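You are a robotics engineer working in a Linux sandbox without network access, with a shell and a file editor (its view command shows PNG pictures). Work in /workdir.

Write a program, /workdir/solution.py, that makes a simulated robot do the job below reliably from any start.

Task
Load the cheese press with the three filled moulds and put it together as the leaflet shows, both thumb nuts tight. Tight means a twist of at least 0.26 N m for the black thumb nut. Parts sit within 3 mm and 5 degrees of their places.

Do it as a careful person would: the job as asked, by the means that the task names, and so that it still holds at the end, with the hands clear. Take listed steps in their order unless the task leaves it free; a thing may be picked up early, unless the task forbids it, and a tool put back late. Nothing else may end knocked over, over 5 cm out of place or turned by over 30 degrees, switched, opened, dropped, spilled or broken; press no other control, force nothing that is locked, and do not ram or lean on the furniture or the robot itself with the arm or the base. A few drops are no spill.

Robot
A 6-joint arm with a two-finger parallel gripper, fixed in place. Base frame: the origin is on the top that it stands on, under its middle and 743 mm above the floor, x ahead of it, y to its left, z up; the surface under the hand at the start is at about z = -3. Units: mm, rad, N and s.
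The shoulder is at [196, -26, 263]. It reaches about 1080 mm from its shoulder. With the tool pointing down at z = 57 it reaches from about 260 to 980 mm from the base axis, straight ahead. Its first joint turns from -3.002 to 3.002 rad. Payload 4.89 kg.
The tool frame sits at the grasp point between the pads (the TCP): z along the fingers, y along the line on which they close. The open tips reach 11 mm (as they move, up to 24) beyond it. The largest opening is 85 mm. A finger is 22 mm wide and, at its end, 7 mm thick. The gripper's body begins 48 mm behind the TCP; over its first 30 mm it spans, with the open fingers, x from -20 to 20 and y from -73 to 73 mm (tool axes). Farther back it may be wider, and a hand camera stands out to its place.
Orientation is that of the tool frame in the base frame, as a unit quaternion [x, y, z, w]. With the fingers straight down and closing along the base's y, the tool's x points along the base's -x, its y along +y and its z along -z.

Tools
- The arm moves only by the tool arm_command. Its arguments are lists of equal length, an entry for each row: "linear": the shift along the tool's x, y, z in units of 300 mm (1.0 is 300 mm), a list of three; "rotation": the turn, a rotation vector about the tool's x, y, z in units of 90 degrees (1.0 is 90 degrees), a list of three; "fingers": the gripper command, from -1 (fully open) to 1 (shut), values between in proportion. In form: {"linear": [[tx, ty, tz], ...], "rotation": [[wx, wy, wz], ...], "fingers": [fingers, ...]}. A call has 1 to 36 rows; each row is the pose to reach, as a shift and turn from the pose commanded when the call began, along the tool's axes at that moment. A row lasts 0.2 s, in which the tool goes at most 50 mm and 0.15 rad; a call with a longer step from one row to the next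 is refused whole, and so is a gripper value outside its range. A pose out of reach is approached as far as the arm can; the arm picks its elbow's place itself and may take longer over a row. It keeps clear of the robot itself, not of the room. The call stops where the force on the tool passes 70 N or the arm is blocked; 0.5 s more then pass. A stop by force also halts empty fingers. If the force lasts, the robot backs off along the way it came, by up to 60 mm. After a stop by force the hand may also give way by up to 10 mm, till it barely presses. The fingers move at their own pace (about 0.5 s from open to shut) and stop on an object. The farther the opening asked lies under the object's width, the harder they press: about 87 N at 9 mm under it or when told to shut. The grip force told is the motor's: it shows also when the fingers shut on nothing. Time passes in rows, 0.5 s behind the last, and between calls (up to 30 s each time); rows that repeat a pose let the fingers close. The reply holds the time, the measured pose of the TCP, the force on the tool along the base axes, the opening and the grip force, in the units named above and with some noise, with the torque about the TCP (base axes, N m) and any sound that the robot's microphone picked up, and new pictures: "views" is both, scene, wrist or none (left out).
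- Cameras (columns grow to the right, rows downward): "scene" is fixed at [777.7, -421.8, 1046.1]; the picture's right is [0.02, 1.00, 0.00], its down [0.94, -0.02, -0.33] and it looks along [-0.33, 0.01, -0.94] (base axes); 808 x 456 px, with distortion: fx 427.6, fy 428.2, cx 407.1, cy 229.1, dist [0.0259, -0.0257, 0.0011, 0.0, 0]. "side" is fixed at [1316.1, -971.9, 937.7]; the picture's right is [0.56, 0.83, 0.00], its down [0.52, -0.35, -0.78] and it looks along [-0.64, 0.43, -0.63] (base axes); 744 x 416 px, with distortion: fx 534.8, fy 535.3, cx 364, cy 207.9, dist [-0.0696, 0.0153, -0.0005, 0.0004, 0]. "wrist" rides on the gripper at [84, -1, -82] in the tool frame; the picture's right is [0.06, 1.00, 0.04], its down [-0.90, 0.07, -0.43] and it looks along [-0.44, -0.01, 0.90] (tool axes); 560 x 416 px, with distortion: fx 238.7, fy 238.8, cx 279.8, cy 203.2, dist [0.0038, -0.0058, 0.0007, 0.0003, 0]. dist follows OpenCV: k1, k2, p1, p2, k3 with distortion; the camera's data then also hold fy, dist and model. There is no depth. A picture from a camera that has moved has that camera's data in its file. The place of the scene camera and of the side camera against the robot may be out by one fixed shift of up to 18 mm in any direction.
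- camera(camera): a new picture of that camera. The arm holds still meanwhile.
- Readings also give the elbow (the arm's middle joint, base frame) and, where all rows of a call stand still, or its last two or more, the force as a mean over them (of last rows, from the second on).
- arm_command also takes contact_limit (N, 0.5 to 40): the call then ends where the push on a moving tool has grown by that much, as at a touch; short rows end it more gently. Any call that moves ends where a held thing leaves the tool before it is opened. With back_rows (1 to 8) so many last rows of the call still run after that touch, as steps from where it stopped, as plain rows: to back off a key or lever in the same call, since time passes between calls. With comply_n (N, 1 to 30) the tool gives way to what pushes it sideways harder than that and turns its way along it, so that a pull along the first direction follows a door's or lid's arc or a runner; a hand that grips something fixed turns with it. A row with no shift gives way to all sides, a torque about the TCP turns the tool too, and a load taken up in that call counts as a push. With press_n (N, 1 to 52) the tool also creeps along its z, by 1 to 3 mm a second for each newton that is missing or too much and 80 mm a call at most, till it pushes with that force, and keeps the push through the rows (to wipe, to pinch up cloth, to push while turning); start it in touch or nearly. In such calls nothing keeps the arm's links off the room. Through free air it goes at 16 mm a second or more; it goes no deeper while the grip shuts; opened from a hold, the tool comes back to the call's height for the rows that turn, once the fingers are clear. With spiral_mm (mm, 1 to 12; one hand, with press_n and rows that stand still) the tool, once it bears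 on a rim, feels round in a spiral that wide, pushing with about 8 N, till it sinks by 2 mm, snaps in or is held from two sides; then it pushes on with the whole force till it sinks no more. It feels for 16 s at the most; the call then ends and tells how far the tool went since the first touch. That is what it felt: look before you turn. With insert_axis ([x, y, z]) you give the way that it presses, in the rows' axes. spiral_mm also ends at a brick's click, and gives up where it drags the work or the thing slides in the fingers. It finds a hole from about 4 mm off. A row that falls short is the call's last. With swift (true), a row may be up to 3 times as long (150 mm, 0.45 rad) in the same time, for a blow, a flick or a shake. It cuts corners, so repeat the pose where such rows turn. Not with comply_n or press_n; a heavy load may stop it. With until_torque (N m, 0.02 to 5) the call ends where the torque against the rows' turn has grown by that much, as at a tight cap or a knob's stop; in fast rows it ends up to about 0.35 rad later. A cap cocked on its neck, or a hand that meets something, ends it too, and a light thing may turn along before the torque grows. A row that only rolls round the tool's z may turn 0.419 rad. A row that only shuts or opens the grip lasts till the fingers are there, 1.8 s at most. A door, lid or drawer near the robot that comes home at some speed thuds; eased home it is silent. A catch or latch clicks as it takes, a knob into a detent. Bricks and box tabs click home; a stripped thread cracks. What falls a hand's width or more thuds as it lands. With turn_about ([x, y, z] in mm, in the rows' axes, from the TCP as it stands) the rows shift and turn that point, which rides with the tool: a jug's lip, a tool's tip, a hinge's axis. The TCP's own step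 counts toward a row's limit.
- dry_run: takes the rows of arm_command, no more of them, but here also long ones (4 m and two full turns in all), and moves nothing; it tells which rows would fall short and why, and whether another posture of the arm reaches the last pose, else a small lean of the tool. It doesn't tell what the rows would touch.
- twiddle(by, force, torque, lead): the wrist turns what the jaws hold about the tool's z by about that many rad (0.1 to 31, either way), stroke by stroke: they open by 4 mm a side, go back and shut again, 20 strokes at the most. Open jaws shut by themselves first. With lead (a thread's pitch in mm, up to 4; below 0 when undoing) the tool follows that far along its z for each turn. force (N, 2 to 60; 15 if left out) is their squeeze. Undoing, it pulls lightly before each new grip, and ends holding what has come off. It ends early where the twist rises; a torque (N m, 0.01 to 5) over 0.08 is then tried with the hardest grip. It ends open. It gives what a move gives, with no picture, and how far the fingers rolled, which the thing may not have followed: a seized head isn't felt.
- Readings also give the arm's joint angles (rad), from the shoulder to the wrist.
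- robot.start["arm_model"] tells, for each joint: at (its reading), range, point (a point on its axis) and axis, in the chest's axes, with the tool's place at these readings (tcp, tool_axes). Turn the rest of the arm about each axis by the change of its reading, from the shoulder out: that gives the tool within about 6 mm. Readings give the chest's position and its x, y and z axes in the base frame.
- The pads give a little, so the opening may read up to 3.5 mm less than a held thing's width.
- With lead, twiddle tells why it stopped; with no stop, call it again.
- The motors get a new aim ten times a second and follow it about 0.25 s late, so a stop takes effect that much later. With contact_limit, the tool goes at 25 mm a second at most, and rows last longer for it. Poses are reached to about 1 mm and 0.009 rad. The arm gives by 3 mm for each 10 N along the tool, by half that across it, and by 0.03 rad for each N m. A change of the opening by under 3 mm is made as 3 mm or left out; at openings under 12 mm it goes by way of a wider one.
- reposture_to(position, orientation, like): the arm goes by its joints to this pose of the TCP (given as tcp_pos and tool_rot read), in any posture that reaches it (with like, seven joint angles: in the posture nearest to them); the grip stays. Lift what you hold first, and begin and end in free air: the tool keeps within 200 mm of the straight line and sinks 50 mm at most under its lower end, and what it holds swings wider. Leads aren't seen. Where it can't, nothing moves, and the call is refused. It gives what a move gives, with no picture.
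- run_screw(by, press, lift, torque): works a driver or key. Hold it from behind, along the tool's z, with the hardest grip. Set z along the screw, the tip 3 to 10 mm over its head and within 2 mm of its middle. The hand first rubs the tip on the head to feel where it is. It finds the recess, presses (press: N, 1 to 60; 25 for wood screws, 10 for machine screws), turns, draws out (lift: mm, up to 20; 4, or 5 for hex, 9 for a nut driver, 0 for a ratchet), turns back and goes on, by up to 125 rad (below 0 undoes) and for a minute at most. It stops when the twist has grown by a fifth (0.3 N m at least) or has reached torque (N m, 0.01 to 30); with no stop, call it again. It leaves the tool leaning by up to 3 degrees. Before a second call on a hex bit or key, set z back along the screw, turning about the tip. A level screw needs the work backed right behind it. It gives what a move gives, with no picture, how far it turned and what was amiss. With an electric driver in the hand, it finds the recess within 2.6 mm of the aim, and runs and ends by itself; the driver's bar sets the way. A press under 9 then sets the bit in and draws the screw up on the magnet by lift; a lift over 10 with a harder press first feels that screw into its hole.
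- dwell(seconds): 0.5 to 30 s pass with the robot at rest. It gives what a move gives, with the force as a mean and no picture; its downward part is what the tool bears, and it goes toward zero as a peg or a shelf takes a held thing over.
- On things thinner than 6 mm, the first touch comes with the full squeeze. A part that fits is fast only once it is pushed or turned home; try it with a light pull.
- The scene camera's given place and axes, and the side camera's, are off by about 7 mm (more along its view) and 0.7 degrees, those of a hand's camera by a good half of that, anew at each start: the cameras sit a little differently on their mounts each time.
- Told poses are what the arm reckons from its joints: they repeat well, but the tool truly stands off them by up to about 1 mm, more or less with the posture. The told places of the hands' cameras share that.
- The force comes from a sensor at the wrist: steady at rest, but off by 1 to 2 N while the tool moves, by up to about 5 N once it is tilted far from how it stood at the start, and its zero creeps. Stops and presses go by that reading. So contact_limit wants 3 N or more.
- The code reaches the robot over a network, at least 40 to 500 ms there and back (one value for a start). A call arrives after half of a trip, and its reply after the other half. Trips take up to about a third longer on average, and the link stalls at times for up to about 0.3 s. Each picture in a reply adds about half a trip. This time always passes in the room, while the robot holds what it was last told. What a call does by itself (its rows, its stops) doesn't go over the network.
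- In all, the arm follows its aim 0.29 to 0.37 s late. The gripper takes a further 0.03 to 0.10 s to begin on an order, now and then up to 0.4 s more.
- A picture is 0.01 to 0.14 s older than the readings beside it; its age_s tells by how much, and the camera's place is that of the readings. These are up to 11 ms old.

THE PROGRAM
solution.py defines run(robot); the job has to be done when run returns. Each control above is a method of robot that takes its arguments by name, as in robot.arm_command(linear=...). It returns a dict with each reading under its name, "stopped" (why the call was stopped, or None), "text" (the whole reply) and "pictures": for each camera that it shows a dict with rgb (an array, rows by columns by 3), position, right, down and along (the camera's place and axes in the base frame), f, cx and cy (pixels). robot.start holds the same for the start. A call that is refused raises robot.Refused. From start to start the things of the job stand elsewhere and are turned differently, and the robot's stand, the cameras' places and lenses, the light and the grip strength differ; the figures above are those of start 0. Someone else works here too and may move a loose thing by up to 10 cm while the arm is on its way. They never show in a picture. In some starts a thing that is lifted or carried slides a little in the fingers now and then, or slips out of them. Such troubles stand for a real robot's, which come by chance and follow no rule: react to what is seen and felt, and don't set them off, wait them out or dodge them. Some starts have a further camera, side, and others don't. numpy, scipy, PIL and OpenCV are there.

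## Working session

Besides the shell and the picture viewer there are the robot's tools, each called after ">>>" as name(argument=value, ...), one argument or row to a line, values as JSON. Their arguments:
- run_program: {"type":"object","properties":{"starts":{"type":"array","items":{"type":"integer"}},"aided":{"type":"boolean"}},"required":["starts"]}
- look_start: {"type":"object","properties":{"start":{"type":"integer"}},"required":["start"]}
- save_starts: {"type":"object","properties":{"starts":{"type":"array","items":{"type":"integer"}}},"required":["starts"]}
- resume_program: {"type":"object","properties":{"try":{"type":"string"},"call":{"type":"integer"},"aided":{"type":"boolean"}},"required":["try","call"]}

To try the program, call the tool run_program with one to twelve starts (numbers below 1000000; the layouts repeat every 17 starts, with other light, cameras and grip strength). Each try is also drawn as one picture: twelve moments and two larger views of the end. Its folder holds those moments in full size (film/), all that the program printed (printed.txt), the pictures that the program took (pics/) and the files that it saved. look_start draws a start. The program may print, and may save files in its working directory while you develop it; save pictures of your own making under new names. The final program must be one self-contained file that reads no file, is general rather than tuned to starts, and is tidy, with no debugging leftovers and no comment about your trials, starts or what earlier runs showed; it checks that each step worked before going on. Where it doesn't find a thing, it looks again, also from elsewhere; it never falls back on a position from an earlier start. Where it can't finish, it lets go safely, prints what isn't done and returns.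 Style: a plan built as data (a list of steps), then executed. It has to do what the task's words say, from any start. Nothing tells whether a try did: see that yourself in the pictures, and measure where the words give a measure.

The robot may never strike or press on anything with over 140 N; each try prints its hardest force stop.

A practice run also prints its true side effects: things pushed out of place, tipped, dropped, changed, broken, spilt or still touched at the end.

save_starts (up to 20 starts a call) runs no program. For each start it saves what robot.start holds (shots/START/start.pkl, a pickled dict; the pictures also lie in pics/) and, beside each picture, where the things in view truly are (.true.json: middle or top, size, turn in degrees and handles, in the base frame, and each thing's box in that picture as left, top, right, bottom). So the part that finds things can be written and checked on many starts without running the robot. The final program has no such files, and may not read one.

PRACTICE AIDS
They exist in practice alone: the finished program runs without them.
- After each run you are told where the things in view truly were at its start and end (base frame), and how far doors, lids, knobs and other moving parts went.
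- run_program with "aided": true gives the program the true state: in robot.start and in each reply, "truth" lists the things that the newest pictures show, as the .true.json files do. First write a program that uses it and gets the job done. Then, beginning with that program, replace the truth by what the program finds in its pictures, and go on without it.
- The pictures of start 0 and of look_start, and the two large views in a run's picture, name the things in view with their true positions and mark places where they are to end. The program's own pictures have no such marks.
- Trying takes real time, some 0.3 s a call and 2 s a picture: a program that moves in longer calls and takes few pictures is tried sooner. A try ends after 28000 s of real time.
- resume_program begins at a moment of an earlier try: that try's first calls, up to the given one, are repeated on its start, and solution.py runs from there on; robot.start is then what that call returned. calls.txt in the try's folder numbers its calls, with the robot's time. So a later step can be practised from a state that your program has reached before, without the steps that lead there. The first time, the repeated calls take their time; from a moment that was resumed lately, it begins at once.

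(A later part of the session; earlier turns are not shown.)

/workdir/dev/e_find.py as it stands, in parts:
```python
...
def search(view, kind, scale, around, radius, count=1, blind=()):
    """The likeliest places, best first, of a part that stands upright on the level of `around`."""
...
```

```bash
cd /workdir && sed -n 1,469p dev/g_job.py
```

```text
# -------------------------------------------------------------------------------------- the job

# x: the place along the base; entry, seat: the heights of a part's underside where it meets its guide and where it rests.
Step = namedtuple("Step", "action kind x entry seat", defaults=(None, 0.0, 0.0, 0.0))
RECESS, CURD, KNOBS, THREAD = 18.0, 62.5, 100.5, 160.5
LEAD, NUT_CAP = 1.25 / (2 * np.pi), 26.15
SNUG, FIRM, TIGHT = 0.15, 0.4, 0.55
NUT_GRIP_FORCE = 38.0
LEANS = (-62, 35)

PLAN = (
    [Step("find_press"), Step("find_parts"), Step("fit", BLOCK, 0.0, 15.5, PLATE)]
    + [Step("fit", MOULD, PITCH * k, PLATE + BLOCK.height, RECESS) for k in (0, -1, 1)]
    + [Step("fit", FOLLOWER, PITCH * k, RECESS + MOULD.height, CURD) for k in (0, -1, 1)]
    + [Step("fit", WOOD, 0.0, POST_TOP + 1, KNOBS)]
    + [Step("fit", SPRING, POST_X * k, POST_TOP + 1, KNOBS + WOOD.height) for k in SIGNS]
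    + [Step("fit", STEEL, 0.0, POST_TOP + 1, KNOBS + WOOD.height + SPRING.height)]
    + [Step("feel_stack")]
    + [Step("mount", NUT, POST_X * k, POST_TOP + 1, THREAD) for k in SIGNS]
    + [Step("tighten", NUT, POST_X * k) for k in (1, -1, 1)]
    + [Step("stand_back")]
)

# depth: how far the finger tips go down beside the part; slack: by how much they may fall short of that.
Hold = namedtuple("Hold", "price T width depth slack")
Grip = namedtuple("Grip", Hold._fields + ("opening", "close", "far"))


def has_fallen(thing):
    return not thing.kind.long and tilt_of(thing.T) > np.radians(15)


def righting(held, width):
    """The price of standing a held part up, and the lean of the hand for it."""
    x, y, z = held.T[:3, 2]
    if abs(y) > 0.7:
        return 70, 0.0
    exact = -np.degrees(np.arctan2(x, -z))
    leans = np.append(np.arange(*LEANS), np.clip(exact, *LEANS))
    left = np.abs(wrap(leans - exact, 360))
    down = np.array([np.sin(np.radians(leans)), 0 * leans, np.cos(np.radians(leans))])
    part = (held.point(held.kind.skin) @ down).max(0)
    depths = [np.maximum(box.low[:, None] * down, box.high[:, None] * down).sum(0) for box in hand_boxes(width)]
    drop, room = depths[0] + 1 - part, np.maximum(part, depths[0]) - np.max(depths[4:], 0)
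    prices = (np.where(left > held.kind.rights, 60 + left, 1.2 * left) + 0.1 * np.abs(leans)
              + 4 * np.maximum(drop, 0) + 0.5 * np.maximum(24 - room, 0) ** 2)
    return prices.min(), np.radians(leans[prices.argmin()])


class Job(Cell):
    """The actions of the plan."""

    def __init__(self, robot):
        super().__init__(robot, [step.kind for step in PLAN if step.action in ("fit", "mount")])
        self.held_seen = self.source = self.grip = self.stack_top = None
        self.misses = []
        self.nut_squeeze = NUT.squeeze

    # Taking a part

    def holds_from_above(self, thing):
        kind, scale = thing.kind, thing.scale
        if kind.long:
            yaws, slides = (0, np.pi), np.arange(-40, 41, 10)
        else:
            yaws, slides = np.radians(np.arange(0, 360, 15)), (0,)
        tips = max(kind.tips * scale, 1 if thing.at[2] - self.base.at[2] < 15 * scale else -3)
        pad = 14.0 if kind is MOULD else 8.0
        depth = kind.height * scale - tips
        for lean, yaw, slide in itertools.product(range(0, -51, -5), yaws, slides):
            slant = np.radians(lean)
            height = tips + pad * np.cos(slant) + 11 * abs(np.sin(slant)) * (kind.long or kind is NUT)
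            T = (thing.T @ hand(slide * heading(yaw) + height * UP, yaw, slant)
                 @ pose((0, 0, pad - finger_reach(kind.grip * scale))))
            price = (8 - lean if lean else 0) + 0.3 * abs(slide + 20 * (kind is BLOCK))
            yield Hold(price, T, kind.grip * scale, depth, 0.4 * depth - 0.6 * min(tips, 0))

    @staticmethod
    def holds_when_fallen(thing):
        """Across the part's axis, leaning so that it can be stood up; or by its ends, to lay it elsewhere."""
        kind, scale, axis, floor = thing.kind, thing.scale, thing.T[:3, 2], thing.lowest()
        skin = thing.point(kind.skin)
        for yaw in np.arctan2(axis[1], axis[0]) + np.radians(np.arange(0, 360, 15)):
            along = abs(heading(yaw + np.pi / 2) @ axis)
            ways = (itertools.product(kind.holds, range(LEANS[1], LEANS[0], -5)) if along < 0.1 else
                    itertools.product([(kind.height, kind.height / 2)], (0, -15, -30)) if along > 0.98 else ())
            for (width, height), lean in ways:
                width, spot, slant = width * scale, thing.point(height * UP), np.radians(lean)
                room = (spot[2] - floor - 1 - 11 * abs(np.sin(slant))) / np.cos(slant)
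                for pad in {min(room, 8.0), min(room, 3.5)} if room > -2.5 else ():
                    T = hand(spot, yaw, slant) @ pose((0, 0, pad - finger_reach(width)))
                    depth = pad + ((spot - skin) @ T[:3, 2]).max()
                    price = 15 - 1.5 * pad + 0.1 * abs(lean) + righting(thing.moved(inverse(T) @ thing.T), width)[0]
                    yield Hold(price, T, width, depth, 0.55 * depth if along > 0.5 else max(pad - 1, 2.5))

    def plan_grip(self, thing, step):
        """The best hold, with the opening to come with and two poses to look from on the way."""
        points = self.obstacles(but=thing)
        near = points[norm(points - thing.at) < 260]
        skin, fallen = thing.point(thing.kind.skin), has_fallen(thing)
        misses = [T[:3, 1] for T in self.misses if norm(T[:3, 3] - thing.middle) < 55]
        best = None
        for hold in (self.holds_when_fallen if fallen else self.holds_from_above)(thing):
            T, limit = hold.T, best.price if best else np.inf
            price = hold.price + 45 * sum((T[:3, 1] @ line) ** 2 for line in misses)
            if price >= limit or not self.linkage.reaches(T, 12):
                continue
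            close = T @ pose((0, 0, -65))
            far = close if fallen else self.raised(T @ pose((0 if thing.kind.long else -50, 0, -150)), 0)
            if not (self.linkage.reaches(close) and self.linkage.reaches(far, 5)):
                continue
            price += abs(self.linkage.solve(T)[0] - self.arm.roll) + max(self.arm_cost(U, points) for U in (T, close, far))
            if thing.kind is BLOCK and price < limit:
                price += self.plan_seat(thing.moved(inverse(T) @ thing.T), step)[0]
            if fallen:
                wider = skin[np.abs((skin - T[:3, 3]) @ T[:3, 1]) > hold.width / 2 + 3]
                price += 8 * max(0, 2 - self.gaps(T, hold.width + 6, wider)[0]) ** 2
            for spare, extra in ((18, 0), (12, 3), (7, 10)):
                opening = min(hold.width + spare, WIDE)
                extra += 2 * spare * bool(misses)
                if price + extra < limit:
                    fingers, body = np.min([self.gaps(U, opening, near) for U in (T, T @ pose((0, 0, -25)), close)], 0)
                    total = price + extra + 2 * max(0, 5 - fingers) ** 2 + 0.5 * max(0, 12 - body) ** 2
                    if total < limit:
                        limit, best = total, Grip(total, *hold[1:], opening, close, far)
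        if not best:
            raise Trouble(f"the {thing.kind.name} is out of reach")
        return best

    def shows_well(self, thing, view):
        """How well the picture agrees with the part being where it is thought to be."""
        others = [other for other in self.loose + self.fixtures() if norm(other.at - thing.at) > 12 or other.kind is not thing.kind]
        return refine(thing, [view], 0.2, 0.2, 0.002, reaches=(3, 2), others=others).score

    def close_in(self, guess, step):
        """Comes close over an upright part and measures it from two places. None if it is not there."""
        kind = guess.kind
        self.travel(self.plan_grip(guess, step).far, WIDE)
        far = self.look()
        self.scan(far, guess.at, 170)
        thing = min(self.all_of(kind), key=lambda thing: norm(thing.at - guess.at), default=None)
        if not thing or norm(thing.at - guess.at) > 40:
            return None
        self.travel(self.plan_grip(thing, step).close)
        close = self.look()
        others = [other for other in self.loose + self.fixtures() if other is not thing]
        exact = refine(thing, [far, close], tilt=0.05 if kind.long else 0, reaches=(8, 6, 4, 3, 2, 2), others=others)
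        if self.is_odd(exact) or self.shows_well(exact, close) < 0.42:
            exact = self.inspect(thing)
        self.loose.remove(thing)
        return exact

    def approach(self, step):
        """Finds and measures the part of the step's kind that is best taken next; one on the press comes first."""
        kind = step.kind
        for _ in range(5):
            if self.stray is not None or not self.all_of(kind):
                self.hunt(kind)
            if not self.all_of(kind):
                raise Trouble(f"no {kind.name} was found", 0.5)
            guess = min(self.all_of(kind), key=lambda thing: (BASE.bounds.distance(self.base.local(thing.middle)) > 15,
                                                              self.plan_grip(thing, step).price))
            if self.is_odd(guess):
                thing = self.inspect(guess)
                self.loose.remove(guess)
            else:
                thing = self.close_in(guess, step)
            if thing:
                self.loose.append(thing.settled())
                return self.loose[-1]
            if len(self.all_of(kind)) < self.missing(kind):
                self.stray = guess.at
        raise Trouble(f"the {kind.name} is not where it seemed to be", 0.25)

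    def check_there(self, thing):
        if not self.misses and self.shows_well(thing, self.look()) < (0.1 if has_fallen(thing) else 0.22):
            raise Trouble(f"the {thing.kind.name} has moved")

    def reach_for(self, thing, grip):
        """Brings the open fingers down around the part."""
        arm = self.arm
        arm.move(grip.T @ pose((0, 0, -grip.depth - 16)), step=12.0, opening=grip.opening)
        self.check_there(thing)
        if not arm.move(grip.T, step=3.0, contact_limit=6):
            if (inverse(arm.T) @ grip.T)[2, 3] > grip.slack:
                raise Trouble(f"the fingers met something beside the {thing.kind.name}")
            arm.shift(-(finger_reach(grip.width) - finger_reach(arm.opening) + 0.3) * arm.T[:3, 2])
        self.check_there(thing)

    def take(self, thing, step):
        kind, arm = thing.kind, self.arm
        grip = self.plan_grip(thing, step)
        if norm(turn_of(inverse(arm.T) @ grip.close)) > 0.1 or norm((arm.T - grip.close)[:3, 3]) > 25:
            self.travel(grip.close)
        try:
            self.reach_for(thing, grip)
            arm.rest(opening=grip.width - kind.squeeze)
            if not arm.grips(grip.width):
                raise Trouble(f"the fingers did not close on the {kind.name}")
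        except Trouble:
            self.misses.append(grip.T)
            arm.rest(opening=grip.opening)
            arm.move(grip.close, step=15.0)
            raise
        view = self.look()
        if not kind.long and not self.is_odd(thing):
            self.free_spots.append(thing.at)
        self.loose.remove(thing)
        self.source, self.grip, self.misses = thing, grip, []
        self.held = self.centred(thing.moved(inverse(view.tool) @ thing.T))
        self.held_seen = self.see_held(view, self.held, 0.1, (4, 3, 2, 2))
        if not arm.move(self.raised(arm.aim, arm.aim[2, 3] + 16), step=4.0, contact_limit=14):
            self.misses.append(grip.T)
            self.leave()
            raise Trouble(f"the {kind.name} did not come up")
        arm.move(self.raised(grip.close, grip.T[2, 3] + 50), step=15.0)
        self.check_hold(self.look())

    def topple(self, bar):
        """Pushes over a bar that stands on its edge."""
        points = self.obstacles(but=bar)
        top = bar.middle + (bar.kind.width / 2 * bar.scale - 6 + finger_reach(50)) * UP
        ways = [(hand(top, yaw_of(bar.T) + turn), 40 * sign * bar.T[:3, 2]) for turn in (0, np.pi) for sign in SIGNS]
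        T, push = max(ways, key=lambda way: min(self.gaps(shifted(*way), 50, points)) - self.arm_cost(way[0], points))
        self.travel(shifted(T, 30 * UP), 50)
        self.loose.remove(bar)
        self.stray = bar.middle
        if self.arm.move(T, step=3.0, contact_limit=6):
            self.arm.shift(push, step=3.0, contact_limit=8)
        self.let_go()

    @staticmethod
    def centred(held):
        """A part in the tool frame, as the closing pads leave it."""
        if abs(held.T[1, 2]) > 0.7:
            return held
        angle = np.arctan2(held.T[1, 1], held.T[1, 0])
        if held.kind.long:
            angle -= wrap(angle - np.pi / 2, np.pi)
        pivot = held.point((0, 0, held.kind.face))
        turn = np.cross(held.T[:3, :3] @ heading(angle), (0, 1, 0))
        return held.moved(pose(pivot * (1, 0, 1), turn) @ pose(-pivot) @ held.T)

    @staticmethod
    def see_held(view, held, freedom, reaches, start=(0, 0, 0)):
        """Where the picture shows the held part, in the tool frame; start is a first guess of its slide (x, z, tip)."""
        pads = np.array([0, 0, finger_reach(view.opening) - 8])

        def trial(x):
            return held.moved(pose(pads + x[:3] + (start[0], 0, start[1]), x[3:] + (0, start[2], 0)) @ pose(-pads) @ held.T)

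        fit = Fit(held.kind, [view], lambda x, _: inverse(view.T) @ view.tool @ trial(x).matrix,
                  np.multiply((3, 0.5, 3, 0.003, 0.03, 0.005), freedom), reaches)
        seen = trial(fit.x)
        seen.score = fit.support
        return seen

    def check_hold(self, view):
        """Follows a slide of the part in the fingers. True if there was none to be seen."""
        kind = self.held.kind
        if not self.holds_part():
            raise Trouble(f"the {kind.name} has left the fingers")
        if kind in (WOOD, STEEL):
            return True
        same = self.see_held(view, self.held_seen, 0.3, (2, 2))
        starts = [(0, z, 0) for z in (0, 4, 9, 15, 22)] + [(4, 0, 0), (-4, 0, 0), (0, 2, 0.1), (0, 2, -0.1)]
        seen = max((self.see_held(view, self.held_seen, 1, (6, 4, 3, 2, 2), start) for start in starts), key=lambda thing: thing.score)
        old, new = (view.project(apply(view.tool, thing.point(kind.skin))) for thing in (self.held_seen, seen))
        if seen.score < same.score + 0.15 or np.percentile(norm(new - old), 80) < 2.5:
            return True
        self.held = self.held.moved(seen.T @ inverse(self.held_seen.T) @ self.held.T)
        self.held_seen = seen
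        return False

    def let_go(self):
        arm = self.arm
        arm.rest(opening=min(arm.opening + 10, WIDE))
        self.held = None
        arm.shift(-45 * arm.T[:3, 2], step=15.0)

    def plan_rest(self):
        """The tool pose that stands the held part, as upright as may be, on a spot that was cleared before."""
        if self.held.kind.long:
            return self.source.T @ inverse(self.held.T)
        points, lean = self.obstacles(), righting(self.held, self.grip.width)[1]
        options = []
        for (number, spot), yaw in itertools.product(enumerate(self.free_spots), np.radians(np.arange(0, 360, 15))):
            part = self.held.moved(hand((0, 0, 0), yaw, lean) @ self.held.T)
            T = hand(spot - np.r_[part.middle[:2], part.lowest()], yaw, lean)
            poses = [T, shifted(T, 35 * UP), T @ pose((0, 0, -45))]
            if tilt_of(part.T) > np.radians(part.kind.rights + 1):
                again = hand(spot + part.kind.width / 2 * UP, np.arctan2(*part.T[1::-1, 2]), 0.45) @ pose((0, 0, -18))
                poses += [again @ upright((0, 0, -rise), turn) for rise, turn in ((0, 0), (65, 0.25), (65, -0.25))]
            if all(self.linkage.reaches(U) for U in poses):
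                near = points[norm(points - spot) < 280]
                room = norm((near - spot)[:, :2]).min(initial=100.0) - part.kind.width / 2
                fingers, body = np.min([self.gaps(U, self.grip.width + 10, near) for U in poses], 0)
                price = 0.1 * max(0, 30 - room) ** 2 + 2 * max(0, 8 - fingers) ** 2 + 0.5 * max(0, 15 - body) ** 2
                price += max(self.arm_cost(U, points) for U in poses) + abs(self.linkage.solve(T)[0] - self.arm.roll)
                options.append((price + 0.02 * norm(spot - self.source.at) + number, number, T))
        if not options:
            raise Trouble(f"there is no place to stand the {self.held.kind.name}")
        _, number, T = min(options, key=lambda option: option[0])
        self.free_spots.append(self.free_spots.pop(number))
        return T

    def set_down(self):
        """Stands the held part on the table, to be taken anew."""
        for _ in range(3):
            T = self.plan_rest()
            self.travel(self.raised(T, T[2, 3] + 35))
            if self.check_hold(self.look()):
                break
        if self.arm.move(shifted(T, 13 * UP), step=3.0, contact_limit=6):
            self.arm.move(shifted(T, -8 * UP), step=1.0, contact_limit=4)
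        thing = self.held.moved(self.arm.T @ self.held.T)
        if tilt_of(thing.T) < np.radians(thing.kind.rights + 1):
            thing = thing.moved(upright(np.r_[thing.at[:2], thing.lowest()], yaw_of(thing.T)))
        self.loose.append(thing)
        self.let_go()

    def holds_part(self):
        return self.held and self.arm.grips(self.grip.width)

    def leave(self):
        """Opens the hand, and notes where to look for the part that was in it."""
        if self.held:
            self.stray = apply(self.arm.T, self.held.middle)
        self.let_go()

    def clear(self):
        """Ends whatever went wrong with the hand open and lifted."""
        for _ in range(2):
            if self.holds_part():
                with contextlib.suppress(Trouble):
                    return self.set_down()
        if self.holds_part():
            self.arm.shift(-HIGH * UP, step=3.0, contact_limit=5)
        self.leave()

    # Seating it

    def plan_seat(self, held, step):
        """The price of the best way to hold the part in its seat, and the part's turn on the base for it."""
        points = np.vstack([thing.point(thing.kind.skin) for thing in self.fixtures()])
        opening = held.kind.grip * held.scale + 10
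        best = (np.inf, 0.0)
        for turn in (0, np.pi) if held.kind.long else np.radians(np.arange(0, 360, 10)):
            T = self.seat_pose(held, step, turn, step.seat)
            above = self.seat_pose(held, step, turn, step.entry + 25)
            if self.linkage.reaches(T) and self.linkage.reaches(above):
                angle = self.linkage.solve(T)[0]
                price = 5 * abs(angle + 2) if held.kind is NUT else abs(angle - self.arm.roll)
                price += 4 * max(0, -np.sign(step.x) * T[:3, 0] @ self.base.T[:3, 0])
                if price < best[0]:
                    fingers, body = np.min([self.gaps(U, opening, points) for U in (T, above)], 0)
                    price += self.arm_cost(T, points) + 2 * max(0, 4 - fingers) ** 2 + 0.5 * max(0, 16 - body) ** 2
                    best = min(best, (price, turn))
        return best

    def seat_pose(self, held, step, turn, height):
        return self.base.T @ upright(np.array([step.x, 0, height]) * self.base.scale, turn) @ inverse(held.T)

    def felt(self):
        """The height of the held part's underside on the press."""
        return self.base.local((self.arm.T @ self.held.T)[:3, 3])[2]

    def line_up(self, step):
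        """Brings the part over its guide, and gives the tool's pose for just above it."""
        for _ in range(4):
            price, turn = self.plan_seat(self.held, step)
            if price == np.inf:
                raise Trouble(f"the place of the {step.kind.name} is out of reach")
            self.travel(self.seat_pose(self.held, step, turn, step.entry + 22))
            view = self.look()
            if self.check_hold(view) and self.check_base(view, POSTS if step.kind.long else [(step.x, 0, 0)]):
                break
        return self.seat_pose(self.held, step, turn, step.entry + 9)

    def sink(self, step):
        """Lowers the held part until it bears on something, and gives its height over its seat."""
        legs = [(step.entry - 6, 1.0, 5), (step.seat + 10, 3.0, 10)] if step.entry > step.seat + 22 else []
        for goal, pace, limit in legs + [(step.seat - 10, 1.0, 5)]:
            if not self.arm.shift((goal - self.felt()) * self.base.scale * UP, step=pace, contact_limit=limit):
                break
        if step.kind is not NUT and self.holds_part() and step.seat + 1.2 < self.felt() < max(step.entry - 6, step.seat + 7):
            self.arm.rest(16, press_n=10, insert_axis=(-UP @ self.arm.aim[:3, :3]).tolist())
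        if not self.holds_part():
            raise Trouble(f"the {step.kind.name} has left the fingers")
        return self.felt() - step.seat

    def note_slide(self, length):
        """A part that touches before it reaches its guide hangs that much lower in the fingers."""
        down = -length * self.base.scale * UP @ self.arm.T[:3, :3]
        self.held, self.held_seen = (thing.moved(shifted(thing.T, down)) for thing in (self.held, self.held_seen))

    def seat(self, step):
        """Sets the part on its guide, further and further off the middle, until it goes in."""
        arm, depth = self.arm, step.entry - step.seat
        for spacing, count in ((0.6, 6), (0.7, 12), (1.0, 16)):
            over = self.line_up(step)
            for k in range(count):
                arm.move(shifted(over, spacing * np.sqrt(k) * heading(2.4 * k)), step=8.0)
                height = self.sink(step)
                if height > -7 and (self.start_thread() if step.kind is NUT else height < np.clip(depth - 4.3, 1.2, 7)):
                    return
                if 3 < height - depth < 25:
                    over = shifted(over, (height - depth + 3) * UP)
                    self.note_slide(height - depth)
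                if not arm.shift((over - arm.aim)[2, 3] * UP, step=3.0, contact_limit=12 + np.clip(arm.force[2], 0, 15)):
                    self.leave()
                    raise Trouble(f"the {step.kind.name} sticks on its way in")
                if height < depth - 8:
                    break
            self.refind_base()
        raise Trouble(f"the {step.kind.name} does not go into its place", 0.25)

    def in_place(self, step):
        return Thing(step.kind, self.base.T @ pose(np.array([step.x, 0, step.seat]) * self.base.scale), self.base.scale)

    def sits(self, thing, step):
        """Whether a part, as it was seen, is in the step's place; a nut may be anywhere on its thread."""
        off = thing.middle - self.in_place(step).middle
        if thing.kind.long and (abs(wrap(yaw_of(thing.T) - yaw_of(self.base.T), np.pi)) > 0.04 or tilt_of(thing.settled().T) > 0.04):
            return False
        return norm(off[:2]) < 5 and (-12 if thing.kind is NUT else -4.5) < off[2] < 4 and tilt_of(thing.settled().T) < 0.1

    def check_seat(self, step):
        """Looks at the part that was let go, and from all sides if there is a doubt."""
        view = self.look()
        self.check_base(view, [(step.x, 0, 0)])
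        seen = refine(self.in_place(step), [view], 1, 2, 0.01, reaches=(4, 3, 2), others=self.fixtures())
        if seen.score > 0.4 and self.sits(seen, step):
            return
        thing = self.inspect(seen)
        if thing and not self.sits(thing, step):
            self.loose.append(thing)
            raise Trouble(f"the {step.kind.name} does not sit in its place")
        if not thing and seen.score < 0.15:
            self.stray = seen.at
            raise Trouble(f"the {step.kind.name} is not in its place")

    def bring(self, step):
        """Brings a part to its place, and tells where it was let go. One that has fallen over is set right first."""
        for _ in range(6):
            thing = self.approach(step)
            if self.sits(thing, step) and step.kind is not BLOCK:
                self.loose.remove(thing)
                return thing
            if step.kind.long and abs(thing.T[2, 2]) < 0.4:
                self.topple(thing)
                continue
            self.take(thing, step)
            if has_fallen(thing):
                self.set_down()
                continue
            self.seat(step)
            thing, self.held = self.held.moved(self.arm.T @ self.held.T), None
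            if step.kind is not NUT:
                self.let_go()
                self.check_seat(step)
            return thing
        raise Trouble(f"the {step.kind.name} does not stay upright")

    def fit(self, step):
        self.bring(step)
        self.fitted[step.kind, step.x] = self.in_place(step)
```

```bash
cd /workdir && cat tmp/tw.py tmp/twplot.py; cat dev/debug.py dev/exp3.py; ls runs | tail -30
```

```text
import sys,re
a,b=int(sys.argv[2]),int(sys.argv[3]); out=[]
for l in open('runs/'+sys.argv[1]+'/dbg.txt'):
    m=re.match(r'\[(\d+) (\d+)s\] (.*)',l)
    if m and a<=int(m[1])<=b:
        t=m[3]; k=re.search(r'\. (\d+) (\{.*\})? *\[(.*?)\] roll (\S+) F \[(.*?)\] M \[(.*?)\] o (\S+) (\S+)( STOP)?',t)
        if k:
            p=eval(k[3]); F=eval(k[5]); M=eval(k[6])
            out.append(f"{m[1]}:r{float(k[4]):.2f} z{p[2]:.1f} o{float(k[7]):.0f} F{F[0]:.0f},{F[1]:.0f},{F[2]:.0f} M{M[2]:.2f}"+('S' if k[9] else '')+' |')
        else: out.append('\n'+m[1]+' '+re.sub(r'\s+',' ',t)[:110]+'\n')
print(' '.join(out).replace('\n \n','\n'))
import sys,re,numpy as np,cv2
ims=[]
for run in sys.argv[1:]:
    im=np.full((200,760,3),255,np.uint8); X=0; on=False; last=None; c=-1
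    for y in (0,.26,.55): cv2.line(im,(0,int(175-y*160)),(760,int(175-y*160)),(190,190,190),1)
    for x in range(0,760,45): cv2.line(im,(x,172),(x,180),(0,0,0),1)
    for l in open(run+'/dbg.txt'):
        if 'STEP' in l: on='tighten' in l; last=None; c+=on; X+=.3*on
        k=re.search(r'\. (\d+) (\{.*\})? *\[(.*?)\] roll (\S+) F \[(.*?)\] M \[(.*?)\] o (\S+) (\S+)( STOP)?',l)
        if k and on and float(k[8])>10:
            r=float(k[4])
            if last is not None and r>last-.1: X+=r-last
            elif last is not None: cv2.line(im,(int(X*45),0),(int(X*45),200),(200,200,0),1)
            last=r; cv2.circle(im,(int(X*45),int(175-eval(k[6])[2]*160)),2,[(0,0,255),(255,0,0),(0,150,0),(0,0,0)][c],-1)
            cv2.circle(im,(int(X*45),int(175-eval(k[5])[2]*8)),1,(150,150,150),-1)
    cv2.putText(im,run[5:],(5,15),0,.5,(0,0,0),1); ims.append(im)
if len(ims)%2: ims.append(ims[0]*0)
cv2.imwrite('tmp/o.png',np.vstack([np.hstack(ims[i:i+2]) for i in range(0,len(ims),2)]))


# ---- development wrapper
import pickle as _pk, time as _tm, sys as _sys, traceback as _tb
np.set_printoptions(suppress=True, linewidth=200, precision=2)
_LOG=[]; _N=[0]; _F=open('dbg.txt','w'); _T=[0]
def _p(*a): print(f'[{_N[0]} {_T[0]:.0f}s]',*a,file=_F,flush=True)
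def _d(t): return f"{t.kind.name} {t.at.round(1)} yaw {np.degrees(yaw_of(t.T)):.1f} tilt {np.degrees(tilt_of(t.T)):.1f} sc {t.score:.2f}" if t else None
def _rel(a,b):
    m=a.point((0,0,a.kind.height/2))-b.point((0,0,b.kind.height/2)); return f"d {m.round(2)} r {np.degrees(turn_of(a.T@inverse(b.T))).round(2)} sc {a.score:.2f}"
class _Spy:
    def __init__(s,r): s.r=r; s.start=r.start; s.Refused=r.Refused; s.drop=None
    def dropper(s,k):
        pts=np.vstack([[0,0,0],k['linear']])*300; d=np.cumsum(norm(np.diff(pts,axis=0)))
        if 'contact_limit' in k or 'press_n' in k: s.drop=None; return s.r.arm_command(**k)
        if d[-1]<s.drop: s.drop-=d[-1]; return s.r.arm_command(**k)
        i=int(np.argmax(d>=s.drop)); m=min(i+3,len(d)); f=k['fingers'][0]; s.drop=None; i=min(i+1,m-1)
        s.r.arm_command(linear=k['linear'][:m],rotation=k['rotation'][:m],fingers=[f]*i+[max(f-.9,-1)]*(m-i))
        r=s.r.arm_command(linear=[[0,0,0]],rotation=[[0,0,0]],fingers=[f]); r['stopped']='INJECTED: the held thing left the tool'; return r
    def __getattr__(s,n):
        def call(**k):
            _N[0]+=1; r=s.dropper(k) if n=='arm_command' and s.drop else getattr(s.r,n)(**k); _T[0]=r.get('time',_T[0])
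            if n!='camera':
                known=('stopped','mean force','time','tcp_pos','tool_rot','wrist_force','moment','opening','gripper_force','joint','elbow','chest')
                extra=[l for l in r['text'].split('\n') if not l.startswith(known)]
                _p('   .',n if n!='arm_command' else len(k['linear']),{a:b for a,b in k.items() if a not in('linear','rotation','fingers','insert_axis')} or '',r['tcp_pos'],'roll',r['joint angles'][6],'F',r['wrist_force'],'M',r['moment'],'o',r['opening'],r['gripper_force'],('STOP '+str(r['stopped']).split('; the commanded')[0]) if r['stopped'] else '',extra or '')
            if 'truth' in r: s.truth=r['truth']
            s.last=r
            return r
        return call
def _wrap(cls,name,after):
    f=getattr(cls,name,None)
    if f is None: return
    def g(self,*a,**k):
        pre=dict(vars(self))
        try: r=f(self,*a,**k)
        except Trouble as e: _p('TROUBLE in',name,e); raise
        after(self,pre,r,*a); return r
    setattr(cls,name,g)
_WORD={NUT:'nut',SPRING:'spring',FOLLOWER:'follower',MOULD:'mould',STEEL:'steel top',WOOD:'wooden',BLOCK:'block'}
def _tr(s,th):
    t=min((t for t in s.robot.last.get('truth') or [] if _WORD[th.kind] in t['name']),key=lambda t:norm(th.middle-t['centre']),default=None)
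    return f"TRUE off {(th.middle-t['centre']).round(1)} {[(k,v) for k,v in t.items() if 'tilt' in k]}" if t else ''
def _pack(t): return t and (t.kind.name,t.T,t.scale,t.score)
def _look(s,pre,v,*a):
    _LOG.append(dict(n=_N[0],tag=_sys._getframe(2).f_code.co_name,pictures=s.robot.last['pictures'],tool=v.tool,T=v.T,opening=v.opening,cast=v.cast,truth=s.robot.last.get('truth'),base=_pack(s.base),leaflet=_pack(s.leaflet),held=_pack(s.held),loose=[_pack(t) for t in s.loose],fitted=[_pack(t) for t in s.fitted.values()]))
_wrap(Cell,'look',_look); _wrap(Cell,'overview',_look)
_wrap(Cell,'calibrate',lambda s,p,r,*a:_p('calib',round(r,2),_d(s.base),round(s.base.scale*290,1),s.mount_error[:3,3],np.degrees(turn_of(s.mount_error))))
_wrap(Cell,'find_parts',lambda s,p,r,*a:_p('leaflet',_d(s.leaflet),'\n   '+'\n   '.join(map(_d,s.loose))))
_wrap(Cell,'scan',lambda s,p,r,*a:_p('scan +',[_d(t) for t in s.loose if t not in p['loose']],'-',[_d(t) for t in p['loose'] if all(norm(t.at-u.at)>20 for u in s.loose)]))
_wrap(Cell,'inspect',lambda s,p,r,*a:_p('inspect',_sys._getframe(2).f_code.co_name,_d(a[0]),'->',_d(r),_tr(s,r or a[0])))
_wrap(Cell,'suspects',lambda s,p,r,*a:_p('suspects',a[1],[(t.middle.round().tolist(),round(float(t.score),2)) for t in sorted(r,key=lambda t:-t.score)[:5]]))
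_wrap(Job,'sits',lambda s,p,r,*a:_p('  sits',r,_rel(a[0],s.in_place(a[1]))) if norm(a[0].at-s.in_place(a[1]).at)<30 else 0)
_wrap(Job,'set_down',lambda s,p,r,*a:_p('set_down',_d(s.loose[-1])))
_wrap(Job,'plan_rest',lambda s,p,r,*a:_p('  rest',r[:3,3],'lean',round(np.degrees(-np.arcsin(r[2,0])))))
_wrap(Job,'press_yaw',lambda s,p,r,*a:_p('  press yaw',np.degrees(r).round(2),round(_SB[-1],2)))
_wrap(Job,'approach',lambda s,p,r,*a:_p('approach',_d(r)))
_wrap(Job,'plan_grip',lambda s,p,r,*a:_p('  grip',a[0].kind.name,round(r[0],1),'lean',round(np.degrees(-np.arcsin(r.T[2,0]))),'w',round(r.width),'open',round(r.opening),'depth',round(r.depth),'slack',round(r.slack,1)))
_wrap(Job,'take',lambda s,p,r,*a:_p('held',_d(s.held),'seen',_rel(s.held_seen,s.held)))
_wrap(Job,'sink',lambda s,p,r,*a:_p('lowered',round(r,1),a[0].kind.name,s.base.local((s.arm.T@s.held.T)[:3,3])-(a[0].x,0,a[0].seat),'F',s.arm.force))
_wrap(Job,'feel_in',lambda s,p,r,*a:_p('  spiral ->',round(s.felt(),1)))
_wrap(Job,'feel_plate',lambda s,p,r,*a:_p('plate',s.plate,'seen',s.base.point(PLATE*UP)[2]))
_wrap(Job,'shows_well',lambda s,p,r,*a:_p('  shows',_sys._getframe(2).f_code.co_name,a[0].kind.name,round(r,2)))
_wrap(Job,'check_hold',lambda s,p,r,*a:_p('  hold',r,'' if r else 'SLIDE '+_rel(s.held,p['held'])))
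_wrap(Job,'check_base',lambda s,p,r,*a:_p('  base',r,_rel(_SS[-2],p['base']),[round(x,2) for x in _SB[-2:]]))
_SB=[]; _SS=[]
_wrap(Job,'see_base',lambda s,p,r,*a:(_SB.append(float(r.score)),_SS.append(r)))
_wrap(Job,'start_thread',lambda s,p,r,*a:_p('thread',r,s.arm.force))
for _n in ('screw','run_down','level','tighten'): _wrap(Job,_n,lambda s,p,r,*a,_n=_n:_p(_n,r,{k[1]:round(float(v.at[2]-s.stack_top),2) for k,v in s.fitted.items() if k[0] is NUT}))
_wrap(Job,'feel_top',lambda s,p,r,*a:_p('felt top',round(r,2),'off',round(r-a[0][2],2)))
_wrap(Job,'topple',lambda s,p,r,*a:_p('toppled'))
_wrap(Job,'refind_base',lambda s,p,r,*a:_p('refind',_sys._getframe(2).f_code.co_name,r,_rel(max(_SS[-5:],key=lambda t:t.score),p['base'])))
for _n in ('fit','seat','reach_for','mount','grip_nut','find_press','travel','line_up'): _wrap(Job,_n,lambda *a:0)
_ex=Job.execute
def _execute(s,step):
    _p('=== STEP',describe(step),step.x,'real',round(_tm.time()-_T0)); _pk.dump(_LOG,open('log.pkl','wb')) if 0 else 0
    return _ex(s,step)
Job.execute=_execute
_T0=_tm.time()
_run=run
def run(robot):
    t0=_tm.time()
    try: _run(_Spy(robot))
    except Exception: _p(_tb.format_exc()); print(_tb.format_exc()[-400:])
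    finally:
        _p('real',round(_tm.time()-t0),'cpu',round(_tm.process_time())); _pk.dump(_LOG,open('log.pkl','wb'))

_lu=Job.line_up; _done=set(); _rng=[]
def _line_up(s,step):
    if not _rng: _rng.append(np.random.default_rng(int(abs(s.robot.start['pictures']['scene']['position'][0])*10)))
    if step not in _done and _rng[0].random()<_CHANCE[step.kind]: s.robot.drop=_rng[0].uniform(15,170)
    _done.add(step)
    try: return _lu(s,step)
    finally: s.robot.drop=None
Job.line_up=_line_up
_CHANCE={BLOCK:.3,MOULD:.5,FOLLOWER:.4,WOOD:.5,STEEL:.5,SPRING:.8,NUT:.8}
019_start3
019_start4
019_start5
019_start6
019_start7
019_start9
020_start14
020_start16
020_start17
020_start18
020_start21
020_start25
020_start30
020_start32
021_start31
021_start33
021_start34
021_start35
021_start37
021_start42
021_start47
021_start49
022_start31
022_start33
022_start34
022_start36
022_start37
022_start39
022_start42
022_start47
```

```bash
cd /workdir && grep -n "STEP tighten" runs/022_start42/dbg.txt runs/022_start39/dbg.txt runs/022_start31/dbg.txt | cut -c1-100; python3 tmp/twplot.py runs/022_start*; cat runs/022_start42/printed.txt | tail -5; ls runs/022_start42
```

```text
runs/022_start42/dbg.txt:593:[437 812s] === STEP tighten thumb nut 122.0 real 1198
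runs/022_start39/dbg.txt:531:[383 768s] === STEP tighten thumb nut 122.0 real 1066
runs/022_start39/dbg.txt:608:[458 847s] === STEP tighten thumb nut -122.0 real 1329
runs/022_start39/dbg.txt:882:[729 1101s] === STEP tighten thumb nut 122.0 real 2271
runs/022_start31/dbg.txt:537:[382 766s] === STEP tighten thumb nut 122.0 real 1056
runs/022_start31/dbg.txt:647:[490 885s] === STEP tighten thumb nut -122.0 real 1551
runs/022_start31/dbg.txt:766:[607 1000s] === STEP tighten thumb nut 122.0 real 1968
Stopped: a thumb nut does not get tight. Not done: tighten thumb nut, tighten thumb nut, tighten thumb nut, stand back.
calls.txt
dbg.txt
film
film.png
log.pkl
pics
printed.txt
solution.py
```

View /workdir/tmp/o.png

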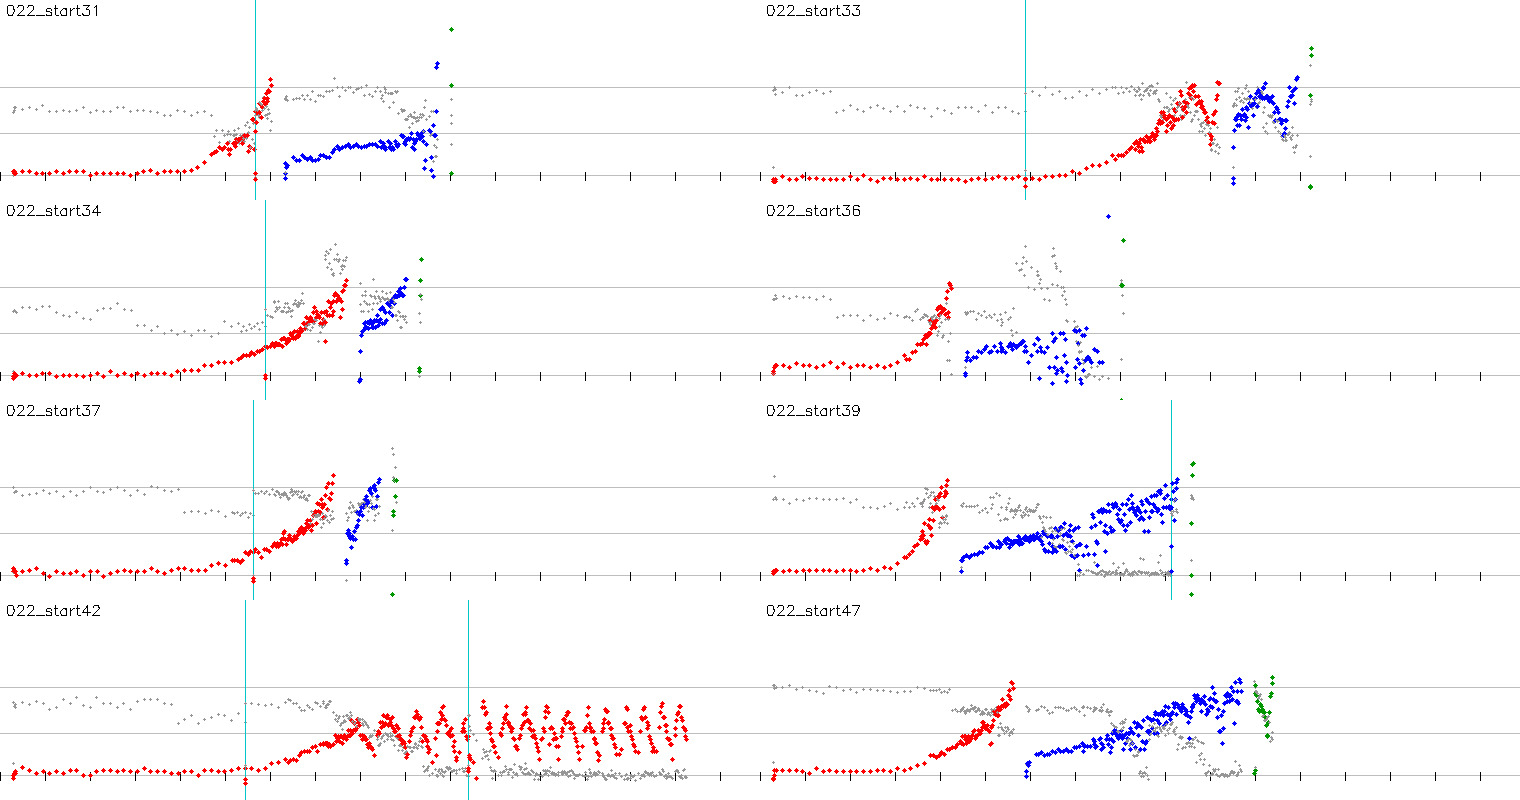

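```bash
cd /workdir && python3 tmp/tw.py 022_start31 570 625 | cut -c1-2500; echo; grep -n "STEP tighten" runs/022_start36/dbg.txt | cut -c1-80; grep -n "NUT = " -A6 dev/c_shapes.py
```

```text
570:r0.24 z171.8 o33 F1,4,7 M0.26 | 571:r0.26 z171.8 o33 F1,2,6 M0.17 | 
572  press yaw 0.14 0.67
 573:r0.28 z171.8 o33 F2,3,7 M0.22 | 574:r0.30 z171.8 o33 F2,5,7 M0.20 | 575:r0.32 z171.8 o33 F2,6,8 M0.16 | 576:r0.34 z171.7 o33 F2,5,7 M0.21 | 
577  press yaw 0.08 0.66
 578:r0.36 z171.7 o33 F1,2,7 M0.22 | 579:r0.38 z171.7 o33 F2,5,7 M0.26 | 580:r0.40 z171.7 o33 F1,2,7 M0.25 | 581:r0.42 z171.7 o33 F0,2,7 M0.23 | 
582  press yaw 0.11 0.63
 583:r0.45 z171.7 o33 F2,5,8 M0.23 | 584:r0.46 z171.7 o33 F1,3,7 M0.26 | 585:r0.48 z171.6 o33 F1,6,8 M0.24 | 586:r0.51 z171.6 o33 F-0,2,8 M0.21 | 
587  press yaw 0.05 0.59
 588:r0.52 z171.5 o33 F4,5,6 M0.27 | 589:r0.54 z171.4 o33 F-1,6,8 M0.04 | 590:r0.56 z171.4 o33 F-2,6,9 M0.09 | 591:r0.58 z171.3 o33 F1,3,7 M0.19 | 
592  press yaw 0.09 0.65
 593:r0.64 z170.9 o33 F2,2,7 M0.28 | 594:r0.66 z170.8 o33 F3,0,5 M0.27 | 595:r0.68 z170.7 o33 F-1,1,8 M0.11 | 596:r0.70 z170.6 o33 F-2,1,5 M0.03 | 
597  press yaw -0.07 0.64
 598:r0.73 z170.5 o33 F3,-1,2 M0.31 | 599:r0.74 z170.4 o33 F-2,2,8 M-0.01 | 600:r0.76 z170.3 o33 F2,-1,4 M0.25 | 601:r0.78 z170.2 o33 F4,-1,2 M0.25 | 
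602  press yaw 0.01 0.65
 603:r0.80 z170.2 o33 F2,1,3 M0.40 | 604:r0.81 z170.1 o33 F1,0,2 M0.67 | 605:r0.83 z170.0 o33 F-1,2,4 M0.70 | 606:r0.83 z170.0 o43 F0,-0,0 M-0.03 | 607:r0.85 z213.6 o43 F0,-0,-0 M-0.03 | 
607 tighten None {-122.0: 0.03, 122.0: -0.5}
607 === STEP tighten thumb nut 122.0 real 1968
 608:r-2.17 z216.6 o43 F-0,-0,-0 M-0.03 | 
609  base True d [-0.53 -0.38 -0. ] r [ 0. 0. -0.08] sc 0.65 [0.65, 0.63]
 610:r-2.17 z171.3 o43 F1,1,-0 M-0.01 | 611:r-2.18 z171.5 o33 F-3,3,4 M-0.24 | 612:r-2.18 z171.4 o33 F0,1,8 M0.01 | 613:r-2.17 z171.2 o33 F-1,1,10 M0.56 | 
614  press yaw -0.19 0.67
 615:r-2.16 z171.1 o33 F-1,1,6 M0.91 | 616:r-2.16 z170.9 o43 F1,0,-0 M-0.01 | 617:r-2.14 z212.1 o43 F0,0,-1 M-0.04 | 
617 tighten None {-122.0: 0.03, 122.0: -0.51}
617 === STEP stand back 0.0 real 2003
 618:r-0.35 z330.3 o85 F1,0,-0 M0.00 | 
618 real 2006 cpu 76


565:[419 918s] === STEP tighten thumb nut 122.0 real 1302
644:[496 1006s] === STEP tighten thumb nut -122.0 real 1656
757:[607 1133s] === STEP tighten thumb nut 122.0 real 2176
223:NUT = Kind("thumb nut", [Drum(8, (0, 13.5)), Ring(4.2, 0), Star(18.8, 17.25, (13.5, 24.5))], 1.6, black, period=np.pi / 4,
224-           grip=35, tips=13, squeeze=5, halo=27, rests=(0, 53, 90, 180), rights=10, holds=[(35, 19), (16, 3)])
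225-LEAFLET = Shape("leaflet", [Box((-200, 200), (2, 289), (-0.2, 0.1)), Box((11, 182), (15, 79), (0.1, 0.3))], 6.0)
226-LEAFLET_SLOPE = np.radians(61.5)
227-
228-
229-class Thing:
```

```bash
cd /workdir && grep -E "^\[(5[4-9][0-9]) " runs/022_start42/dbg.txt | sed -E 's/\[([0-9]+) [0-9]+s\] +\. [0-9]+ +\[.*\] roll/\1 r/' | cut -c1-110 | head -60
```

```text
540 r -0.204 F [-1.5, 0.3, 7.5] M [-0.05, -0.05, 0.34] o 33.1 29.6  
[541 909s]   press yaw -0.14 0.45
542 r -0.185 F [-1.4, 1.4, 6.7] M [-0.04, 0.04, 0.26] o 33.4 29.9  
543 r -0.168 F [-1.8, 1.3, 6.5] M [-0.05, 0.0, 0.28] o 33.4 29.6  
544 r -0.145 F [-1.6, 1.3, 6.4] M [-0.08, -0.02, 0.32] o 33.4 29.7  
545 r -0.127 F [-1.4, 1.0, 6.6] M [-0.02, 0.01, 0.28] o 33.4 30.1  
[546 912s]   press yaw -0.14 0.51
547 r -0.108 F [-1.0, 0.8, 6.1] M [0.01, 0.05, 0.29] o 33.4 29.5  
548 r -0.084 F [-1.1, 0.7, 6.6] M [-0.03, 0.06, 0.35] o 33.4 29.8  
549 r -0.068 F [-1.5, 1.2, 7.1] M [-0.16, 0.17, 0.33] o 33.4 29.6  
550 r -0.044 F [-0.7, 0.9, 6.8] M [-0.07, 0.07, 0.31] o 33.4 29.6  
[551 916s]   press yaw 0.06 0.58
552 r -0.023 F [-0.7, 1.3, 6.9] M [-0.09, 0.03, 0.25] o 33.4 29.8  
553 r -0.005 F [-1.2, 1.2, 7.0] M [-0.11, -0.03, 0.25] o 33.4 29.7  
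554 r 0.021 F [-1.3, 0.6, 7.0] M [0.02, 0.06, 0.22] o 33.4 29.5  
555 r 0.038 F [-1.5, 0.3, 6.5] M [0.02, -0.07, 0.25] o 33.4 30.1  
[556 920s]   press yaw 0.01 0.59
557 r 0.058 F [-1.3, 0.5, 6.2] M [-0.03, -0.03, 0.24] o 33.4 30.0  
558 r 0.077 F [-1.4, 1.0, 6.7] M [-0.12, -0.04, 0.24] o 33.4 29.9  
559 r 0.096 F [-0.9, 1.4, 6.6] M [-0.1, 0.14, 0.22] o 33.4 29.8  
560 r 0.117 F [-1.5, 0.8, 6.3] M [-0.04, 0.09, 0.22] o 33.4 29.9  
[561 924s]   press yaw 0.01 0.61
562 r 0.138 F [-1.6, 1.0, 6.2] M [-0.03, 0.02, 0.19] o 33.4 30.4  
563 r 0.157 F [-0.1, -2.0, 5.9] M [-0.03, -0.03, 0.17] o 33.4 29.5  
564 r 0.178 F [-1.0, 0.3, 4.7] M [0.04, 0.02, 0.2] o 33.4 29.8  
565 r 0.199 F [-0.6, 0.0, 4.9] M [0.0, 0.04, 0.17] o 33.4 29.8  
[566 928s]   press yaw -0.03 0.62
567 r 0.22 F [-0.3, -1.6, 4.8] M [-0.06, -0.16, 0.17] o 33.4 29.2  
568 r 0.241 F [-0.8, -0.7, 5.0] M [0.04, -0.04, 0.16] o 33.4 29.7  
569 r 0.3 F [-1.1, 0.3, 5.6] M [-0.04, 0.01, 0.12] o 33.1 29.8  
570 r 0.36 F [-1.0, -0.3, 4.4] M [-0.03, -0.01, 0.25] o 33.1 30.3  
[571 931s]   press yaw -0.09 0.65
572 r 0.379 F [0.3, -1.4, 3.7] M [-0.16, -0.02, 0.27] o 33.1 29.5  
573 r 0.396 F [-0.7, 0.9, 4.8] M [-0.14, 0.02, 0.26] o 33.1 29.0  
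574 r 0.417 F [0.8, -1.7, 3.7] M [-0.12, -0.05, 0.26] o 33.1 29.8  
575 r 0.436 F [0.5, -1.9, 3.9] M [-0.07, -0.03, 0.33] o 33.1 29.8  
[576 935s]   press yaw -0.14 0.66
577 r 0.456 F [-1.1, 0.6, 4.6] M [-0.04, -0.02, 0.3] o 33.1 30.2  
578 r 0.475 F [-1.5, 1.2, 4.8] M [-0.1, -0.03, 0.33] o 33.1 30.1  
579 r 0.497 F [-1.1, 0.3, 5.0] M [-0.01, 0.05, 0.37] o 33.1 30.2  
580 r 0.517 F [0.9, -2.7, 4.2] M [0.03, 0.03, 0.31] o 33.1 30.1  
[581 939s]   press yaw -0.15 0.68
582 r 0.534 F [-1.2, 0.5, 5.2] M [-0.01, -0.06, 0.32] o 33.1 29.7  
583 r 0.555 F [-0.8, 0.1, 5.1] M [-0.01, 0.03, 0.36] o 33.1 29.4  
584 r 0.574 F [-0.5, 0.1, 4.4] M [-0.02, 0.04, 0.36] o 33.1 30.3  
585 r 0.595 F [-1.6, 0.4, 5.1] M [0.06, -0.01, 0.37] o 33.1 29.6  
[586 943s]   press yaw -0.25 0.69
587 r 0.613 F [-1.6, 0.7, 4.8] M [0.04, -0.06, 0.31] o 33.1 29.9  
588 r 0.641 F [-1.4, 0.4, 4.8] M [0.03, -0.08, 0.35] o 33.1 29.5  
589 r 0.656 F [-1.3, 0.5, 5.2] M [0.03, 0.02, 0.33] o 33.1 29.8  
590 r 0.674 F [1.0, -1.7, 4.4] M [-0.1, 0.04, 0.31] o 33.4 29.7  
[591 946s]   press yaw -0.18 0.66
592 r 0.695 F [-1.2, 1.3, 4.9] M [-0.06, 0.05, 0.36] o 33.4 30.2  
593 r 0.716 F [-0.3, 0.3, 4.3] M [0.02, 0.17, 0.29] o 33.4 29.8  
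594 r 0.738 F [0.6, -1.9, 3.7] M [-0.08, -0.03, 0.27] o 33.4 29.9  
595 r 0.756 F [-0.1, 0.3, 4.8] M [-0.05, 0.06, 0.27] o 33.4 30.1  
[596 950s]   press yaw -0.16 0.65
597 r 0.78 F [0.1, 0.2, 4.7] M [-0.07, 0.08, 0.31] o 33.4 29.4  
598 r 0.799 F [1.1, -1.6, 4.7] M [-0.08, 0.05, 0.24] o 33.4 30.2  
599 r 0.819 F [1.3, -1.8, 4.4] M [-0.1, 0.0, 0.24] o 33.4 29.6  
```

```bash
cd /workdir; for r in runs/022_start* runs/021_start35 runs/021_start49 runs/019_start*; do python3 - $r <<'E'
import sys,re
mx=0;nut=[]
on=False
for l in open(sys.argv[1]+'/dbg.txt'):
    if 'STEP' in l: on='tighten' in l or 'mount' in l
    k=re.search(r' o (\S+) (\S+)',l)
    if k:
        f=float(k[2]); mx=max(mx,f)
        if on and 30<float(k[1])<36 and f>5 and (not nut or abs(nut[-1]-f)>2.5): nut.append(round(f))
print(sys.argv[1],mx,nut[:30])
E
done
```

```text
runs/022_start31 79.9 [39, 43, 35, 42, 35, 42, 35, 38, 42, 35, 42, 35, 42, 35, 42, 37]
runs/022_start33 56.9 []
runs/022_start34 97.6 [57, 38, 56, 38, 46, 31, 46, 38]
runs/022_start36 67.0 [37, 34]
runs/022_start37 55.3 []
runs/022_start39 70.4 []
runs/022_start42 30.6 [18, 29, 18, 29]
runs/022_start47 30.5 []
runs/021_start35 68.6 [32, 42, 39, 42, 34, 42, 62, 65]
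runs/021_start49 40.7 [32, 40, 32, 41]
runs/019_start10 30.7 [30]
runs/019_start11 74.0 []
runs/019_start12 44.6 []
runs/019_start2 88.3 []
runs/019_start3 81.6 []
runs/019_start4 66.2 [64, 59]
runs/019_start5 95.8 []
runs/019_start6 59.5 [59, 54]
runs/019_start7 76.8 [72, 68, 71]
runs/019_start9 63.7 []
```

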